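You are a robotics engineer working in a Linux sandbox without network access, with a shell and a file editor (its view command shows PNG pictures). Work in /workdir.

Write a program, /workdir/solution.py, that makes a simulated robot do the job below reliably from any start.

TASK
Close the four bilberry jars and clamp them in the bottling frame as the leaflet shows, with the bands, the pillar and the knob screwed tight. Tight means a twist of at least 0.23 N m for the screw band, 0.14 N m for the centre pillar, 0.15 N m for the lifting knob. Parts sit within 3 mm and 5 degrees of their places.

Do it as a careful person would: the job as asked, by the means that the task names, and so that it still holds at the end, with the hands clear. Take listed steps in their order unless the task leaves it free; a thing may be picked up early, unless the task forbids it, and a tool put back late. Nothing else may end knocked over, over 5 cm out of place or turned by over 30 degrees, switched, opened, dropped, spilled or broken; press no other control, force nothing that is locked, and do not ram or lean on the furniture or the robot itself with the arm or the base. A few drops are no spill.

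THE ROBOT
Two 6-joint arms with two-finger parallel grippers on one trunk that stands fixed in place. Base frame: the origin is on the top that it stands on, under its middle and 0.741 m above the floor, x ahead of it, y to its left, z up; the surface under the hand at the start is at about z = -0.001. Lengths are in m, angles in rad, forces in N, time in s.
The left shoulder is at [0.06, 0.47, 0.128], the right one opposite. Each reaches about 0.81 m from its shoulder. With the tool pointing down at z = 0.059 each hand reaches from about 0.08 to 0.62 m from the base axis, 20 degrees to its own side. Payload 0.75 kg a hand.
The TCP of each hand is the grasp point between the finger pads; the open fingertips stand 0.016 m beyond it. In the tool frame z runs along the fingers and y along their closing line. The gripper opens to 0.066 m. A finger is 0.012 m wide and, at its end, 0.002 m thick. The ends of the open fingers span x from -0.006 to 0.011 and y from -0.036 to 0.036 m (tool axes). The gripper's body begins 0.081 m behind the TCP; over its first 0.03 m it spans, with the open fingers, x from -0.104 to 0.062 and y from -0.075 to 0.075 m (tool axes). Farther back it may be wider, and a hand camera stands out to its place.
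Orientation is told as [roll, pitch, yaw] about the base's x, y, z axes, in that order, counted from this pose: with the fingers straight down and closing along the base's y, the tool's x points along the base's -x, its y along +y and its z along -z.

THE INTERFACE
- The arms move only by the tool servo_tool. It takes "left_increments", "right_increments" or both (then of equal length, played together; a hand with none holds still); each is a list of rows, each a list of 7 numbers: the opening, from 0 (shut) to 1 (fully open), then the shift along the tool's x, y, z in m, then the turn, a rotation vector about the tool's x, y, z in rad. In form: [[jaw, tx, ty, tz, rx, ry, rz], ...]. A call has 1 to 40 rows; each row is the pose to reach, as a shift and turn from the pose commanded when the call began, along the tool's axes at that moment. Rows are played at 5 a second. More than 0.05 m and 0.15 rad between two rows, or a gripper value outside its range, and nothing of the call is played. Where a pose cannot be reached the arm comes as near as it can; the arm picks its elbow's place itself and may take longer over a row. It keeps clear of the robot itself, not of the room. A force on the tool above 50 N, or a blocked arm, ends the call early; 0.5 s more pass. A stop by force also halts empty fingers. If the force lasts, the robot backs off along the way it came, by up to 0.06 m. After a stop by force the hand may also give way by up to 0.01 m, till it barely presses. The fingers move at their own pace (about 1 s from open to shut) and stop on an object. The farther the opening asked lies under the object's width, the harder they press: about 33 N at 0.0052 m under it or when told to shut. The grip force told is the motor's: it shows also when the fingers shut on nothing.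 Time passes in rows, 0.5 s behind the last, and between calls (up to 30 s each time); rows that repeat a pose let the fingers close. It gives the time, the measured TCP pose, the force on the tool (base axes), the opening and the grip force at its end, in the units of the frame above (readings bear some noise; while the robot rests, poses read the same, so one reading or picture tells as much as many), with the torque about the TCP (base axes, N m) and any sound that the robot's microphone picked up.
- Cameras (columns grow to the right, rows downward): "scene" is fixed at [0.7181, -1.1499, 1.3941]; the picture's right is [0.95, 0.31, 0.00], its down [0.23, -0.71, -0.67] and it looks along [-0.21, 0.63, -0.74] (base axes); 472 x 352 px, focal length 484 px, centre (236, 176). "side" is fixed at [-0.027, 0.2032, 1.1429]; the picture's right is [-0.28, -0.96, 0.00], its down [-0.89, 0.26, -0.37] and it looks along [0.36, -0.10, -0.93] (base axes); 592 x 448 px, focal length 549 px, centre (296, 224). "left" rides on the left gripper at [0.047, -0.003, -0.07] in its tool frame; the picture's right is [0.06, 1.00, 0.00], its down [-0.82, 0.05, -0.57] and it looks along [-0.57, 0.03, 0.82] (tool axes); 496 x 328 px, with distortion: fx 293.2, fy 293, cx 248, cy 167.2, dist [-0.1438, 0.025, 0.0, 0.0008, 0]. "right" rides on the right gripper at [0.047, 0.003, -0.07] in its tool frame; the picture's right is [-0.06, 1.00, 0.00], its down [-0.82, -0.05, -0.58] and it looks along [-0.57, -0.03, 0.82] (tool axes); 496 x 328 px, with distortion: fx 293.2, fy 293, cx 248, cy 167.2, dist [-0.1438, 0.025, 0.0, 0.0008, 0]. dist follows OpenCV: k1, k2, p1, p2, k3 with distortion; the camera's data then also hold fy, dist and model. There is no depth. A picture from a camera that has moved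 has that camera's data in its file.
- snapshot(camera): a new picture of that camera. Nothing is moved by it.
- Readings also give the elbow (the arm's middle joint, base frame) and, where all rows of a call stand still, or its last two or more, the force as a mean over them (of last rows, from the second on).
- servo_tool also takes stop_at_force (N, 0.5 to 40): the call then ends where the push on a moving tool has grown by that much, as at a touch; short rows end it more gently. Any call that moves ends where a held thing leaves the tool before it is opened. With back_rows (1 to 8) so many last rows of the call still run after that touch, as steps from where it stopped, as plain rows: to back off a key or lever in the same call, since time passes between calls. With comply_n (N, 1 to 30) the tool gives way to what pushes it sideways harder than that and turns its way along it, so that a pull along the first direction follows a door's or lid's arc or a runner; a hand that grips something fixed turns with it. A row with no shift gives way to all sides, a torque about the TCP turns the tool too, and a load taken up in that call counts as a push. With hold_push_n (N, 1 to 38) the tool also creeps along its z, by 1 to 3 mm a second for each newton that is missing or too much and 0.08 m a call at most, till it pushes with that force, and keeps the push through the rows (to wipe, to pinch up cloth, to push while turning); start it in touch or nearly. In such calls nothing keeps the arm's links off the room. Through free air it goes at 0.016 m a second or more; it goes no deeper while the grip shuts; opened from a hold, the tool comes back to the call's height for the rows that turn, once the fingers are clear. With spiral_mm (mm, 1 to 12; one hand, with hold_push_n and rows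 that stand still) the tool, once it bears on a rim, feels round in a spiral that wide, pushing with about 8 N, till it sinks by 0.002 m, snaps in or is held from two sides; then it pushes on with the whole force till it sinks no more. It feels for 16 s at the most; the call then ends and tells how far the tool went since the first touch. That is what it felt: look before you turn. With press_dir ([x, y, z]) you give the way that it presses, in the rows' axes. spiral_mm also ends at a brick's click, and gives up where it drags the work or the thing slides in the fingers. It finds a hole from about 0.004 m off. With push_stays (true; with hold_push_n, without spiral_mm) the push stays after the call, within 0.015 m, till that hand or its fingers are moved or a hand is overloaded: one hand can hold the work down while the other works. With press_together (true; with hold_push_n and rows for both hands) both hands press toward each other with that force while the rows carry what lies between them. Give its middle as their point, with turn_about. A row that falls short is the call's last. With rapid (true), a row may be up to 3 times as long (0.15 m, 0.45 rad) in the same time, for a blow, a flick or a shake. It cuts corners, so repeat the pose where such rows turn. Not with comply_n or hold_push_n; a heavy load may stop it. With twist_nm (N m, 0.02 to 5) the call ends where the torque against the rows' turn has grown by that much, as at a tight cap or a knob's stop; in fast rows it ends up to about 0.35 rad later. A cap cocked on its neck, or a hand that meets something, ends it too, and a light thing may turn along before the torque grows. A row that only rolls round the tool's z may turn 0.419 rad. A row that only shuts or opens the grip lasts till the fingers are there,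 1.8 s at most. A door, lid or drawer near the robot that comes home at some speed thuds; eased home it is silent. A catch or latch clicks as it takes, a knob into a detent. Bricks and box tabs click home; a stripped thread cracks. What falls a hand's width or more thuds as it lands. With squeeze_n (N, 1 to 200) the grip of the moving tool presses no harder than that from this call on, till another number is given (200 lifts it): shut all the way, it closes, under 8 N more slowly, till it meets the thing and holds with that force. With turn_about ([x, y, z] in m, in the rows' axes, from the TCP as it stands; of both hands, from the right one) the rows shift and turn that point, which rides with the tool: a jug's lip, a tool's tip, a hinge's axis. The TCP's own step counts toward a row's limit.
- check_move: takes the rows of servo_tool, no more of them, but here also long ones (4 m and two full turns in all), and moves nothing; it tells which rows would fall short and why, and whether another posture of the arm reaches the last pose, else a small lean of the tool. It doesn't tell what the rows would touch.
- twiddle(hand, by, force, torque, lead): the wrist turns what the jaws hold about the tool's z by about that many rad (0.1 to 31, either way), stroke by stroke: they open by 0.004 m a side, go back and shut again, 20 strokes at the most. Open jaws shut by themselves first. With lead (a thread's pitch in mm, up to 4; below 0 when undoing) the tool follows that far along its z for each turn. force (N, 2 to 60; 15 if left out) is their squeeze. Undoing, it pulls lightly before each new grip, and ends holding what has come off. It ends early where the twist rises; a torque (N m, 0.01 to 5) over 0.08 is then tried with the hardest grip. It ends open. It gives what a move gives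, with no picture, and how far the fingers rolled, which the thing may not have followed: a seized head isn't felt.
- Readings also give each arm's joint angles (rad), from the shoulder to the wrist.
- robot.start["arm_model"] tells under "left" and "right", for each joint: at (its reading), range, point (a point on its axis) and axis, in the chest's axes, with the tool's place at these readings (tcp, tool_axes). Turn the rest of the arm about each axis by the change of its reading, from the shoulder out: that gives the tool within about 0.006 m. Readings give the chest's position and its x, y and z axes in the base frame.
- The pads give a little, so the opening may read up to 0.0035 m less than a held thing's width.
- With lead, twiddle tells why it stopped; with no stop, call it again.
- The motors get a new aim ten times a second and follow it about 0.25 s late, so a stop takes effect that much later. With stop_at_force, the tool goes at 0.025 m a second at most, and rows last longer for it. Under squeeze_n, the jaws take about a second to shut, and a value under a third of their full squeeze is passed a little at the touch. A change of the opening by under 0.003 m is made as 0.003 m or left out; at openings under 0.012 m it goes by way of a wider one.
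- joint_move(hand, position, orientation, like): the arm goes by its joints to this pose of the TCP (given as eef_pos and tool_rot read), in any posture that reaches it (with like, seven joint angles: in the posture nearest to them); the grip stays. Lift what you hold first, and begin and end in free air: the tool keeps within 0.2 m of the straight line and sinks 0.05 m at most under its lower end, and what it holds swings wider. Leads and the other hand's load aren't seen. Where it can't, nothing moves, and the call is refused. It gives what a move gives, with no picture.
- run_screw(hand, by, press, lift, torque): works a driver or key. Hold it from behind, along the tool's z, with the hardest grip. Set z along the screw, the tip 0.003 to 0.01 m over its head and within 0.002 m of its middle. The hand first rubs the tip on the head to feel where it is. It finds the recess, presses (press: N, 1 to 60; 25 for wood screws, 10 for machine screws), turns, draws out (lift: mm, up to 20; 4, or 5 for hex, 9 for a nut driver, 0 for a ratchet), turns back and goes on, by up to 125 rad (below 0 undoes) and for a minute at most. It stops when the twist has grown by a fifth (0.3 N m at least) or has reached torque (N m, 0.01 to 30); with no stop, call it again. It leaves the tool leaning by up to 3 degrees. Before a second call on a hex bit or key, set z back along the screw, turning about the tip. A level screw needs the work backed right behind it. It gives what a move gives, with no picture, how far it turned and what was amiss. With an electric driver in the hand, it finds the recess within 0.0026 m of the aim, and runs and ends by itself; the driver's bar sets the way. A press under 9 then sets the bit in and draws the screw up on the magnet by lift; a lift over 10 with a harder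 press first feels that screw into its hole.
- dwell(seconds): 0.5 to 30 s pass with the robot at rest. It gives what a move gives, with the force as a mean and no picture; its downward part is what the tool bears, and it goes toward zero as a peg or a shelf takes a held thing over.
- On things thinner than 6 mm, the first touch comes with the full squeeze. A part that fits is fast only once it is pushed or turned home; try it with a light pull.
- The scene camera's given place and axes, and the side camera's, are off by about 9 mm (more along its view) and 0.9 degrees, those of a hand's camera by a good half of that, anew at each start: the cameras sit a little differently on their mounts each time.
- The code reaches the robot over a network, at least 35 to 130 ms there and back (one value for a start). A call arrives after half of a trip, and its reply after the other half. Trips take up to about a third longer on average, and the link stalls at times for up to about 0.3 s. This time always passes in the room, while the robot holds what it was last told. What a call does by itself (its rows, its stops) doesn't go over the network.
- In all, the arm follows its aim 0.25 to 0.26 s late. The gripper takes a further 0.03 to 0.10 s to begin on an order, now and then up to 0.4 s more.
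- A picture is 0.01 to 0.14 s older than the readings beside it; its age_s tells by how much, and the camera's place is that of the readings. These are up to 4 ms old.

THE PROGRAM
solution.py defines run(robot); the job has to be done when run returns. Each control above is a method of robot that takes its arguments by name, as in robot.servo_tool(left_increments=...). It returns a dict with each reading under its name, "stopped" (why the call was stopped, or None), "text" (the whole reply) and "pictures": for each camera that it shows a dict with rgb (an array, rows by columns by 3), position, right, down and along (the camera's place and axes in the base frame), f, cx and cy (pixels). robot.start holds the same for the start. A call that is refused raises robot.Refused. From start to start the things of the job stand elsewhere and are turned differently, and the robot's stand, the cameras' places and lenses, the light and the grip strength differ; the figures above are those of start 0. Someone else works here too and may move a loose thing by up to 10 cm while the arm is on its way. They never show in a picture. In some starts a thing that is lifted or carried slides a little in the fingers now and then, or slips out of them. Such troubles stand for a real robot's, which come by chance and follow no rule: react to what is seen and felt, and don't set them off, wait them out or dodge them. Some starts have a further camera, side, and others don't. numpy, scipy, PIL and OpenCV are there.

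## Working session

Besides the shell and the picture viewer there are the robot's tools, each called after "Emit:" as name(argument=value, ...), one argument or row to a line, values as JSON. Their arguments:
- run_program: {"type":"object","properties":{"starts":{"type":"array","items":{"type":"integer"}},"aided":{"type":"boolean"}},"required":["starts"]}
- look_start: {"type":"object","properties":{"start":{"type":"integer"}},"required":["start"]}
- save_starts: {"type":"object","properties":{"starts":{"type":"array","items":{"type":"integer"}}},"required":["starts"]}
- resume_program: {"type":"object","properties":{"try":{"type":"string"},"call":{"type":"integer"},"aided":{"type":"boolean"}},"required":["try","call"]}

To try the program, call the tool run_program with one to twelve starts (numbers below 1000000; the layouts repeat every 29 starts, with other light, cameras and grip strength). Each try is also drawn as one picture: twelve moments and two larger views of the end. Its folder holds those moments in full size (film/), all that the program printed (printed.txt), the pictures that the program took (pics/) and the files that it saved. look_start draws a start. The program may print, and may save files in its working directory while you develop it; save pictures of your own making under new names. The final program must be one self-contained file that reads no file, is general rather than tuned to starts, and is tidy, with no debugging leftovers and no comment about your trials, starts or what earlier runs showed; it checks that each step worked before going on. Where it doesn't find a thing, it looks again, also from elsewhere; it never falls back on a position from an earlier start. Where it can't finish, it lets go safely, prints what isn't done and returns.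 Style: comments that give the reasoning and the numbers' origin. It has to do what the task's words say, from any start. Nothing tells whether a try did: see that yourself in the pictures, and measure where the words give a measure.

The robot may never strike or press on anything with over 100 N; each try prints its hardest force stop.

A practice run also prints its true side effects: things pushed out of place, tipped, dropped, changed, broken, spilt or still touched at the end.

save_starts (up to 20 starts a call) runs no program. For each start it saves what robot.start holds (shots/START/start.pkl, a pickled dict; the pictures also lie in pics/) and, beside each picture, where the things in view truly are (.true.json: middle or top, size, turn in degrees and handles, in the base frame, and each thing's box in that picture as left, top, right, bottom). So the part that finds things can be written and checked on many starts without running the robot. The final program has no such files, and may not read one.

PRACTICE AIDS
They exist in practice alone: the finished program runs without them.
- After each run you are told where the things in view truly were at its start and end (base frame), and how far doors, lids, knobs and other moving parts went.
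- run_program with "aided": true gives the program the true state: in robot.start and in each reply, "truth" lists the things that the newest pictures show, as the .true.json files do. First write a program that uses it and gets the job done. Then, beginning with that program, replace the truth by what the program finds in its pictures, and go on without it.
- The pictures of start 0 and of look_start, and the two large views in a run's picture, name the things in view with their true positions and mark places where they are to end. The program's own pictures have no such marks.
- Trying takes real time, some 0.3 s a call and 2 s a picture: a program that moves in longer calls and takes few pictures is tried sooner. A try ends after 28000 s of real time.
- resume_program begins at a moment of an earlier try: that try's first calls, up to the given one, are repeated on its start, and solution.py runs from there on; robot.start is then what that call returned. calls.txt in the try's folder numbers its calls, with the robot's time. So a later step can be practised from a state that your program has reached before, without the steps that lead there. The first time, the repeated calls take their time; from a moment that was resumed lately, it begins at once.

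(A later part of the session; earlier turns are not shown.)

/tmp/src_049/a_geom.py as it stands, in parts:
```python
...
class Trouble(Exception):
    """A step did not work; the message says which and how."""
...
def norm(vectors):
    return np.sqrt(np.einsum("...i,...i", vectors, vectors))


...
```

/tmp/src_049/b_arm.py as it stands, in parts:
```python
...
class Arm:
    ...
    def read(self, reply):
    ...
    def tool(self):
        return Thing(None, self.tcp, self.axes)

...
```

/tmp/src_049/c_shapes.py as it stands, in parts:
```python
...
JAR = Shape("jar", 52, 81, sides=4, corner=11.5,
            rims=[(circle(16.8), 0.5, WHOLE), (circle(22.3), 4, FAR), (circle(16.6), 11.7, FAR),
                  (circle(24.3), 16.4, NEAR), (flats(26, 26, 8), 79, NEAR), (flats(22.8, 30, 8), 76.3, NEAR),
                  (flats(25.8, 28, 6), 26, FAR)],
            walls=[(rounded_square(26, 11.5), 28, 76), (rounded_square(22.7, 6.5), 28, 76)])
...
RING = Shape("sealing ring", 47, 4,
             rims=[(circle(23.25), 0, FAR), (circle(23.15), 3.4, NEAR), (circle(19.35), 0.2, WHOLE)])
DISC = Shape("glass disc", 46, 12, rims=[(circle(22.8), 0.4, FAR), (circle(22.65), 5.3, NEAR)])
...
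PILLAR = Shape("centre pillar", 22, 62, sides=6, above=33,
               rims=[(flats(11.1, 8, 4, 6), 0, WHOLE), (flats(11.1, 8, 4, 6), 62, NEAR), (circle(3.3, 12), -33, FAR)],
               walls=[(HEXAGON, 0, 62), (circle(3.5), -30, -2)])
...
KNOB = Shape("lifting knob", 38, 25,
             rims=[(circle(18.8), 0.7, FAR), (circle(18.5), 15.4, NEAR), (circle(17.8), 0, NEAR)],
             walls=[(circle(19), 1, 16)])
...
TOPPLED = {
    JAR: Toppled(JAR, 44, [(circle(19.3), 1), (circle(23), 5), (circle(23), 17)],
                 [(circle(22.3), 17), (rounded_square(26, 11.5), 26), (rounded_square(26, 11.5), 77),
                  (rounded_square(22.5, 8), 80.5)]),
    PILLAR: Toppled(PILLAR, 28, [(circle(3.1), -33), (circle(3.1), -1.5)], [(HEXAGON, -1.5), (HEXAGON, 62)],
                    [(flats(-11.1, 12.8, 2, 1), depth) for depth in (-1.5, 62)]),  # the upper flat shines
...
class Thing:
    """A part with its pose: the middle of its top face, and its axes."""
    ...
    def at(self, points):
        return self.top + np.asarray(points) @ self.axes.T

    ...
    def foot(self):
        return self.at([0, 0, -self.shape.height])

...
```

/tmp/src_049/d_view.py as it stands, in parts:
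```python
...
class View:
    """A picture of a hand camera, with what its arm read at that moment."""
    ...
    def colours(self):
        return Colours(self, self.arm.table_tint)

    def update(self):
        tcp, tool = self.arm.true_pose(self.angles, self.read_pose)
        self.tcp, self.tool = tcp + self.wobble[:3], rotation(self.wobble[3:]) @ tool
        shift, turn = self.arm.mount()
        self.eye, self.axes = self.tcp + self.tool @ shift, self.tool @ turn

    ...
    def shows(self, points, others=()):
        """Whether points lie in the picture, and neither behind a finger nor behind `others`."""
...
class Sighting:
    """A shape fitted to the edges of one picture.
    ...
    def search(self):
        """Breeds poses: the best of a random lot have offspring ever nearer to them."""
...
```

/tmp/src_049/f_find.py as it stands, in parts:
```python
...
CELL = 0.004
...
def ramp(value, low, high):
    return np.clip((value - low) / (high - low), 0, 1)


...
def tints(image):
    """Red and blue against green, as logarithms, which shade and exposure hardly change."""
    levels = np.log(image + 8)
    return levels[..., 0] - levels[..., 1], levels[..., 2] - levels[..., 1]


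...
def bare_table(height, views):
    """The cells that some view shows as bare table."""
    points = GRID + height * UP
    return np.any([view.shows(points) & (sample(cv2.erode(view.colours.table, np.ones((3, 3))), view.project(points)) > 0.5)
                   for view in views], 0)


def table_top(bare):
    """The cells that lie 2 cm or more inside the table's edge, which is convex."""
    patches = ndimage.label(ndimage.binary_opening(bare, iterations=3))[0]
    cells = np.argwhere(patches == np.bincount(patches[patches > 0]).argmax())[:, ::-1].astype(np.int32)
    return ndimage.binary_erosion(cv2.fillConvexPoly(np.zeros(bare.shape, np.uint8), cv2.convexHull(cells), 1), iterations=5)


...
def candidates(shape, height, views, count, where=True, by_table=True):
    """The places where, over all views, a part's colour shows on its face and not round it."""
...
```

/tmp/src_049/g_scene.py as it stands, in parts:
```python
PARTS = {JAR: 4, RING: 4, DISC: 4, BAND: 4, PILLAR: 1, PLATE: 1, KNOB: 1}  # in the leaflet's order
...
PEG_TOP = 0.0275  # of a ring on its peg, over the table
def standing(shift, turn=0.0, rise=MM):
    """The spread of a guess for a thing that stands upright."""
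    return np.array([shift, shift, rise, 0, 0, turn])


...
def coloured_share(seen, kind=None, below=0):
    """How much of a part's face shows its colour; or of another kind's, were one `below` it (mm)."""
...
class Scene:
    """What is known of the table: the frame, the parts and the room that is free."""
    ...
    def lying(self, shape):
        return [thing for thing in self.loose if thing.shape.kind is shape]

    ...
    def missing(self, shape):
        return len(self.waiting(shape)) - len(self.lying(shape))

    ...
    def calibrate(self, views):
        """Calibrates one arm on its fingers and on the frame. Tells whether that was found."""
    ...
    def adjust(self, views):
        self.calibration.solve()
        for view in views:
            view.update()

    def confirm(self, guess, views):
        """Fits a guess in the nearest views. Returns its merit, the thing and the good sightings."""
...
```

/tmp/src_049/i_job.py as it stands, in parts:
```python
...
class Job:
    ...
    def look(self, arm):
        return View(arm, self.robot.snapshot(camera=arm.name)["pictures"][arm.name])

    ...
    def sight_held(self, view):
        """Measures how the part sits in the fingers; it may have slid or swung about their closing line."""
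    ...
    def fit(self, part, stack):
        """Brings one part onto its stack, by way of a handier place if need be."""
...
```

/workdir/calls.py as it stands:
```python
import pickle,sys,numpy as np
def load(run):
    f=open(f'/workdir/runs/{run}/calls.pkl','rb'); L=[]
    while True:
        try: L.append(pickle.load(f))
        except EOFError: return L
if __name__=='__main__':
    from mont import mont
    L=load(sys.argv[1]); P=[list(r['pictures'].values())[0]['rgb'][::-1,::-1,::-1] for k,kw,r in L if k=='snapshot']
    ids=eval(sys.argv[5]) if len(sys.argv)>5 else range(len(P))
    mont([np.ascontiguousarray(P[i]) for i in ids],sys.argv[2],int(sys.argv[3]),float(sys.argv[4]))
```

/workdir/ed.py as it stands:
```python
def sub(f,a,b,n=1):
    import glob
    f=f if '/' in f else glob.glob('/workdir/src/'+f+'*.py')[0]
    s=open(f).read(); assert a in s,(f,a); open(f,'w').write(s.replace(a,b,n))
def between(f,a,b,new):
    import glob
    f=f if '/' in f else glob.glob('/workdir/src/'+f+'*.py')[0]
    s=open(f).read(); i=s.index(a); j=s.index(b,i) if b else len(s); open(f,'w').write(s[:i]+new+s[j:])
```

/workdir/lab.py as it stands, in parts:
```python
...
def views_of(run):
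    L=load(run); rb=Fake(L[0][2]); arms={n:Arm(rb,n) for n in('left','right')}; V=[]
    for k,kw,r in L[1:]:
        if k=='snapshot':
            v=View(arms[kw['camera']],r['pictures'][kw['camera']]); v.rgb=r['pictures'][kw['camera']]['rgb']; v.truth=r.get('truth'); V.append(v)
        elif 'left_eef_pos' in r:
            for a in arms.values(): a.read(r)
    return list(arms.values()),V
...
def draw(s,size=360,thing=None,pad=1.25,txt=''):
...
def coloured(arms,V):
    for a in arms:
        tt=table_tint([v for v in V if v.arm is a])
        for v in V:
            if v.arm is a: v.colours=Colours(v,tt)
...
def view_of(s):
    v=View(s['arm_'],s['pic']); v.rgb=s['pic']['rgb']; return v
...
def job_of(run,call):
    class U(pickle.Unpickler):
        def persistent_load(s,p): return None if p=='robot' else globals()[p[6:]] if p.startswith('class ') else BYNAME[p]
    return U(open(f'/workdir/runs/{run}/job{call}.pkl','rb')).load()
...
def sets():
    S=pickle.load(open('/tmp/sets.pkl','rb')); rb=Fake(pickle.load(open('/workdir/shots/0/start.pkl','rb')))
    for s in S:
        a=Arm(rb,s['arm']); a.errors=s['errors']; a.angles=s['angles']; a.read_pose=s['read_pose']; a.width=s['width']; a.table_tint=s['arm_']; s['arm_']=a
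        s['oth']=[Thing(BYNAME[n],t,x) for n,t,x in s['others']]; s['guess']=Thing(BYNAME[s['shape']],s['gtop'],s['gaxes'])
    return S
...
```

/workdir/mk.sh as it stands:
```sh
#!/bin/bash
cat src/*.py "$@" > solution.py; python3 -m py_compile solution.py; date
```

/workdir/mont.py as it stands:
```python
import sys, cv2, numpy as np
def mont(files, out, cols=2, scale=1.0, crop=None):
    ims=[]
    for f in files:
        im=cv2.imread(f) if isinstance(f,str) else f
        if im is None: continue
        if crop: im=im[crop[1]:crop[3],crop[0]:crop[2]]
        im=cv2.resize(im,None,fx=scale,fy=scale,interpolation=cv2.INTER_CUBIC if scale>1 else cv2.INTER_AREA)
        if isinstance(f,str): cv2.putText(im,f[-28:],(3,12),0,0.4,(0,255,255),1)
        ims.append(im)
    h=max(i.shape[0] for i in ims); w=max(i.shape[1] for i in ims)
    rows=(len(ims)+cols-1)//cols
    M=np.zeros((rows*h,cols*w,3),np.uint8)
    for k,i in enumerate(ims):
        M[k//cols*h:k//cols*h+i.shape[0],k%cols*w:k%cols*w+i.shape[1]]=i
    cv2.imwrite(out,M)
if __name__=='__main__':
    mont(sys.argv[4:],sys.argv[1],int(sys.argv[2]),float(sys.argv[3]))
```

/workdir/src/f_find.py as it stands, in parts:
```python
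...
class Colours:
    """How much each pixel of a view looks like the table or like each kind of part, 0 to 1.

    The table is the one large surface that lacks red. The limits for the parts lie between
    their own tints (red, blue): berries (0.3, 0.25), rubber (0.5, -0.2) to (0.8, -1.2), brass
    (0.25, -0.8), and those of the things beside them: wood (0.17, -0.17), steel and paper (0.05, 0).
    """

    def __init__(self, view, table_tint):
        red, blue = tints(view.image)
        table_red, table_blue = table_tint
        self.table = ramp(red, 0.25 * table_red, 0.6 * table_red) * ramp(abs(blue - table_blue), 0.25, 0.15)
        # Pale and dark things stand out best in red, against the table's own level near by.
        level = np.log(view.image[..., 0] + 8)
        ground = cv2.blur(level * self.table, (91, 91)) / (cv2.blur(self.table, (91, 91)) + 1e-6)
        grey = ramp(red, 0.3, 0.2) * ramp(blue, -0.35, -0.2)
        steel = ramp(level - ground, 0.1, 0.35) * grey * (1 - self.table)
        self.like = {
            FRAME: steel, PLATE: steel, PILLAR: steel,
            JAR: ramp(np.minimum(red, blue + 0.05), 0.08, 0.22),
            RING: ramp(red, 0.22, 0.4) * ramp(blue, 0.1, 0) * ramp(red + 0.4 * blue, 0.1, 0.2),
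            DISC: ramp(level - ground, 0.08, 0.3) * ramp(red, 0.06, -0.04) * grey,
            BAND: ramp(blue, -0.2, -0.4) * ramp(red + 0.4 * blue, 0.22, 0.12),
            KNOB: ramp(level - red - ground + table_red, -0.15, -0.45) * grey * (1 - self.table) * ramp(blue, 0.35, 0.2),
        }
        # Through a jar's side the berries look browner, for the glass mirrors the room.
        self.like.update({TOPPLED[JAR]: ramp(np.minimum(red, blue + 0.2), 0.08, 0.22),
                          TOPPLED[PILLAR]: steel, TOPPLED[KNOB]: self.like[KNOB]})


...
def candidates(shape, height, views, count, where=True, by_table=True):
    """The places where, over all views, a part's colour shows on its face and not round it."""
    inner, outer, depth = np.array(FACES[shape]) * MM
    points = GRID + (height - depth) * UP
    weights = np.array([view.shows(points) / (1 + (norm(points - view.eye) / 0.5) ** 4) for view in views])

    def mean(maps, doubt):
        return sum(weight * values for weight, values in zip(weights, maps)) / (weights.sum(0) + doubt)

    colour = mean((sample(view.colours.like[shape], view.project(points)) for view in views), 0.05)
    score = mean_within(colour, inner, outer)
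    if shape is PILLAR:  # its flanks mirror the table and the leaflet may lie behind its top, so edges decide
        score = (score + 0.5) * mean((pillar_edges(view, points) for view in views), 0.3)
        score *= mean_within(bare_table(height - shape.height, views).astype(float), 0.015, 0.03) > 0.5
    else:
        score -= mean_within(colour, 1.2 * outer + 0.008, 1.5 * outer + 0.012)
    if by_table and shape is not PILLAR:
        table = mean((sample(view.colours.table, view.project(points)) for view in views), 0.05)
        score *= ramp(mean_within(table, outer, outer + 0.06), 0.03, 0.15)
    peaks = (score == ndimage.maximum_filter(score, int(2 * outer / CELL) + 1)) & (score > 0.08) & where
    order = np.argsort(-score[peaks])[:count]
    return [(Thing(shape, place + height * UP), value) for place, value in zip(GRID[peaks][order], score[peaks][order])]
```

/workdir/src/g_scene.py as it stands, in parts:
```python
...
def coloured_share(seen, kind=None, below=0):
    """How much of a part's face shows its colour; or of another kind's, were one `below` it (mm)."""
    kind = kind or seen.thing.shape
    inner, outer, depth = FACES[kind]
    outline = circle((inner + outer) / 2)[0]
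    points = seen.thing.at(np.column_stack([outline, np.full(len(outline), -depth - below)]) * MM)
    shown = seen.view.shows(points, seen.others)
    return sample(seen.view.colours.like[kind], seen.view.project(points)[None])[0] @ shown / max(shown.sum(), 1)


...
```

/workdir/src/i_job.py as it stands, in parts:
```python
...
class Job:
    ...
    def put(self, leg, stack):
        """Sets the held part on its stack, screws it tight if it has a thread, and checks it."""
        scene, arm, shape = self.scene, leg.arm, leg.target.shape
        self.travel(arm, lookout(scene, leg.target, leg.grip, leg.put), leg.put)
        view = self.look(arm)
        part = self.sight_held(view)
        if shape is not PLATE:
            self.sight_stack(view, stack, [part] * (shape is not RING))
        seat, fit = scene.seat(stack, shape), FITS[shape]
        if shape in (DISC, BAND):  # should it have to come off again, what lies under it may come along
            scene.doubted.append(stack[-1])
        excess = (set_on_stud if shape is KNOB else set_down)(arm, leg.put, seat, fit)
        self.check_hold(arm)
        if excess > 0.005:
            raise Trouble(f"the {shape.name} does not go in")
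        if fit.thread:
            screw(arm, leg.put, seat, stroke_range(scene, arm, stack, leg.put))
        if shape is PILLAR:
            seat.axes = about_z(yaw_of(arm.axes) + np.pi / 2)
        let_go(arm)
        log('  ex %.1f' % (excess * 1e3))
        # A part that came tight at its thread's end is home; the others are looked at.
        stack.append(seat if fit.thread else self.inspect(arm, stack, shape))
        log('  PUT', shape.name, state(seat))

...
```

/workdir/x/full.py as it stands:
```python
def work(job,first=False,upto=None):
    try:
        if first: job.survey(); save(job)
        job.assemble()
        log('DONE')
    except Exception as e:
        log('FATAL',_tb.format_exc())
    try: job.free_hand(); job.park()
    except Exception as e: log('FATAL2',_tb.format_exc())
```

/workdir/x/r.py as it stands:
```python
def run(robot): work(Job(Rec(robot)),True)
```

View /tmp/o.png

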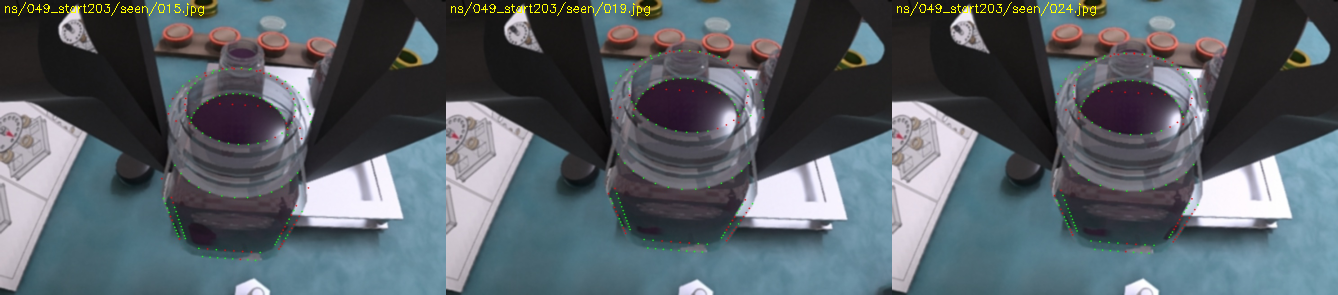

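```bash
cd /workdir && python3 - <<'E'
from ed import *
sub('i','''        if excess > 0.005:
            raise Trouble(f"the {shape.name} does not go in")
''','''        if 0.005 < excess < fit.entry - 0.005:  # it may just have slid in the fingers since it was measured
            excess -= arm.tool.at(arm.held.foot)[2]
            excess += self.sight_held(self.look(arm)).foot[2]
        if excess > 0.005:
            raise Trouble(f"the {shape.name} does not go in")
''')
E
awk '$1>=102 && $1<=140' runs/049_start212/log.txt | grep -E "SEARCH|found jar|====" | cut -c1-130
cat > /tmp/a.py <<'E'
from lab import *
arms,V=views_of('049_start212'); V=V[:22]; coloured(arms,V); sc=Scene(arms)
for a in arms: assert sc.calibrate([v for v in V if v.arm is a])
sc.adjust(V); sc.top=table_top(bare_table(sc.table,V)); p=np.array([.58,.322,sc.table+JAR.height])
print([((g.top[:2]*1e3).round().tolist(),round(float(c),2)) for g,c in candidates(JAR,p[2],V,20,sc.top)])
g=Thing(JAR,p); r=sc.confirm(g,V); print(r[0],r[1].top, sc.top[int((p[0]+.25)/CELL),int((p[1]+.85)/CELL)])
ims=[draw(Sighting(v,r[1],standing(.003,.4)),240,pad=1.6) for v in V if v.shows(p)][:5]; cv2.imwrite('/tmp/o.png',np.hstack(ims))
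E
python3 - < /tmp/a.py
```

```text
102 SEARCH jar False [489.45 118.46  79.27]
[([102.0, 42.0], 0.64), ([502.0, -542.0], 0.47), ([478.0, -614.0], 0.46), ([518.0, -622.0], 0.45), ([354.0, 258.0], 0.45), ([538.0, -554.0], 0.44), ([562.0, -638.0], 0.37), ([490.0, 118.0], 0.31), ([530.0, -590.0], 0.29), ([446.0, 74.0], 0.22), ([122.0, 2.0], 0.15), ([334.0, 194.0], 0.12), ([46.0, 358.0], 0.11), ([470.0, -574.0], 0.11), ([626.0, -438.0], 0.1), ([526.0, 246.0], 0.1), ([78.0, 350.0], 0.1), ([638.0, -402.0], 0.09), ([638.0, -338.0], 0.09)]
0.6662137654635503 [0.58 0.33 0.08] True
```

View /tmp/o.png

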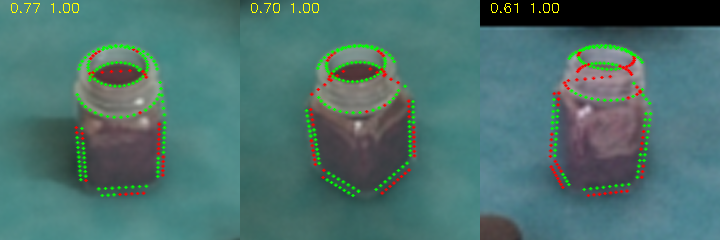

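```bash
cd /workdir && cat > /tmp/sv.py <<'E'
from lab import *
import re
from multiprocessing import Pool
cv2.setNumThreads(1)
def f(run):
  fn=f'/tmp/sv_{run}.pkl'
  if os.path.exists(fn): return
  L=[]; fh=open(f'runs/{run}/calls.pkl','rb'); n=0
  while n<22:
    L.append(pickle.load(fh)); n+=L[-1][0]=='snapshot'
  J=sorted(int(re.search(r'job(\d+)',f)[1]) for f in glob.glob(f'runs/{run}/job*.pkl')); job=job_of(run,J[0])
  pickle.dump((L,J[0]),open(fn,'wb'))
runs=sorted(d[5:] for d in glob.glob('runs/04[345789]_start*'))
with Pool(2) as p: p.map(f,runs)
print(len(runs))
E
time python3 - < /tmp/sv.py
cat >> lab.py <<'E'

def survey_of(run):
    L,j=pickle.load(open(f'/tmp/sv_{run}.pkl','rb')); job=job_of(run,j); V=[]
    for k,kw,r in L[1:]:
        if k=='snapshot': v=View(job.arms[kw['camera']=='right'],r['pictures'][kw['camera']]); v.rgb=r['pictures'][kw['camera']]['rgb']; V.append(v)
        elif 'left_eef_pos' in r:
            for a in job.arms: a.read(r)
    return job.scene,job.arms,V
SV=sorted(f[8:-4] for f in glob.glob('/tmp/sv_*.pkl'))
E
cat > /tmp/a.py <<'E'
from lab import *
from multiprocessing import Pool
cv2.setNumThreads(1)
def f(run):
    sc,arms,V=survey_of(run); o={}
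    if run=='049_start212': sc.loose.append(Thing(JAR,[.58,.326,sc.table+JAR.height]))
    def worst(k):
        C=candidates(k,sc.table+(PEG_TOP if k is RING else k.height),V,30,sc.top); R=[]
        for t in sc.lying(k): R.append(next(((float(c),i) for i,(g,c) in enumerate(C) if norm((g.top-t.top)[:2])<.015),(0,99)))
        return (min(r[0] for r in R),max(r[1] for r in R)) if R else (-1,-1)
    for k in PARTS: o[k.name]=worst(k)
    for b in (.12,.2):
        for v in V: r,bl=tints(v.image); v.colours.like[JAR]=ramp(np.minimum(r,bl+b),.08,.22)
        o['jar%g'%b]=worst(JAR)
    return o,[k.name for k in PARTS if sc.missing(k)]
with Pool(2) as p: R=p.map(f,SV)
for k in R[0][0]:
    print(k,'score',[(SV[i].replace('_start',':'),round(R[i][0][k][0],2)) for i in np.argsort([r[0][k][0] for r in R])[:6]],'rank',sorted(r[0][k][1] for r in R)[-6:])
print([(s,r[1]) for s,r in zip(SV,R) if r[1]])
E
time python3 - < /tmp/a.py
```

```text
62
jar score [('048:5', 0), ('048:9', 0), ('048:15', 0), ('048:1', 0), ('048:22', 0), ('048:25', 0)] rank [99, 99, 99, 99, 99, 99]
sealing ring score [('045:138', 0.33), ('044:87', 0.46), ('049:207', 0.49), ('049:214', 0.5), ('045:118', 0.51), ('047:118', 0.53)] rank [3, 3, 3, 3, 3, 3]
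glass disc score [('044:89', 0.54), ('043:86', 0.63), ('047:123', 0.64), ('045:123', 0.64), ('043:114', 0.67), ('049:207', 0.69)] rank [3, 3, 3, 4, 4, 4]
screw band score [('048:5', 0.44), ('044:92', 0.49), ('045:136', 0.51), ('044:104', 0.51), ('045:125', 0.55), ('047:125', 0.55)] rank [3, 3, 3, 3, 3, 3]
centre pillar score [('048:22', 0.25), ('044:100', 0.27), ('043:69', 0.3), ('043:66', 0.31), ('045:138', 0.32), ('049:209', 0.32)] rank [0, 0, 0, 0, 0, 0]
keeper plate score [('044:88', 0.84), ('048:1', 0.85), ('049:204', 0.85), ('049:203', 0.86), ('048:15', 0.86), ('043:69', 0.87)] rank [0, 0, 0, 0, 0, 0]
lifting knob score [('049:210', 0.55), ('049:208', 0.57), ('049:209', 0.65), ('047:142', 0.68), ('045:142', 0.68), ('045:116', 0.7)] rank [0, 0, 0, 0, 0, 0]
jar0.12 score [('048:5', 0), ('048:9', 0), ('048:15', 0), ('048:1', 0), ('048:22', 0), ('048:25', 0)] rank [99, 99, 99, 99, 99, 99]
jar0.2 score [('048:5', 0), ('048:9', 0), ('048:15', 0), ('048:1', 0), ('048:22', 0), ('048:25', 0)] rank [99, 99, 99, 99, 99, 99]
[]
real	0m1.731s
user	0m1.124s
sys	0m1.477s

real	4m28.932s
user	8m31.495s
sys	0m5.083s
```

```bash
cd /workdir && rm /tmp/sv_048*; sed -i 's/for k in PARTS: o\[k.name\]=worst(k)/o["jar"]=worst(JAR)/' /tmp/a.py && python3 - < /tmp/a.py; cat > /tmp/b.py <<'E'
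from lab import *
S=[s for s in sets() if s['shape']=='glass disc']; R=[]
for s in S:
    v=view_of(s); seen=Sighting(v,Thing(DISC,s['top'],s['axes']),[1e-5]*6,s['oth']); r,bl=tints(v.image); row=[]
    for b in (.05,.12,.2): v.colours.like[JAR]=ramp(np.minimum(r,bl+b),.08,.22); row.append(coloured_share(seen,JAR,4))
    R.append(row)
print(len(R)); print(np.sort(R,0)[-8:].T)
E
python3 - < /tmp/b.py
```

```text
jar score [('049:212', 0), ('044:88', 0.19), ('043:83', 0.21), ('049:211', 0.25), ('043:82', 0.26), ('045:125', 0.33)] rank [8, 8, 8, 10, 12, 99]
jar0.12 score [('043:83', 0.24), ('049:212', 0.26), ('045:125', 0.33), ('047:125', 0.33), ('045:143', 0.37), ('044:88', 0.4)] rank [6, 7, 8, 8, 9, 9]
jar0.2 score [('043:83', 0.24), ('045:125', 0.33), ('047:125', 0.33), ('045:143', 0.37), ('044:87', 0.41), ('049:212', 0.42)] rank [6, 6, 7, 8, 8, 9]
[]
114
[[0. 0. 0. 0. 0. 0. 0. 0.]
 [0. 0. 0. 0. 0. 0. 0. 0.]
 [0. 0. 0. 0. 0. 0. 0. 0.]]
```

```bash
cd /workdir && python3 - <<'E'
from ed import *
sub('f','''view.colours.like[shape], view''','''view.colours.like[shape.kind], view''')
sub('g','''seen.view.colours.like[kind]''','''seen.view.colours.like[kind.kind]''')
sub('f','''        # Through a jar's side the berries look browner, for the glass mirrors the room.
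        self.like.update({TOPPLED[JAR]: ramp(np.minimum(red, blue + 0.2), 0.08, 0.22),
                          TOPPLED[PILLAR]: steel, TOPPLED[KNOB]: self.like[KNOB]})
''','')
sub('f','''np.minimum(red, blue + 0.05)''','''np.minimum(red, blue + 0.2)''')
sub('f','''    their own tints (red, blue): berries (0.3, 0.25), rubber (0.5, -0.2) to (0.8, -1.2), brass
    (0.25, -0.8), and those of the things beside them: wood (0.17, -0.17), steel and paper (0.05, 0).''','''    their own tints (red, blue): berries (0.3, 0 to 0.25), rubber (0.5, -0.2) to (0.8, -1.2), brass
    (0.25, -0.8), and those of the things beside them: wood (0.17, -0.17), steel and paper (0.05, 0).''')
E
rm -rf runs/00[1-3]* runs/01[2-9]* runs/02* 2>/dev/null; ./mk.sh x/dev.py x/full.py x/r.py
```

```text
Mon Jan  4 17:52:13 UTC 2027
```

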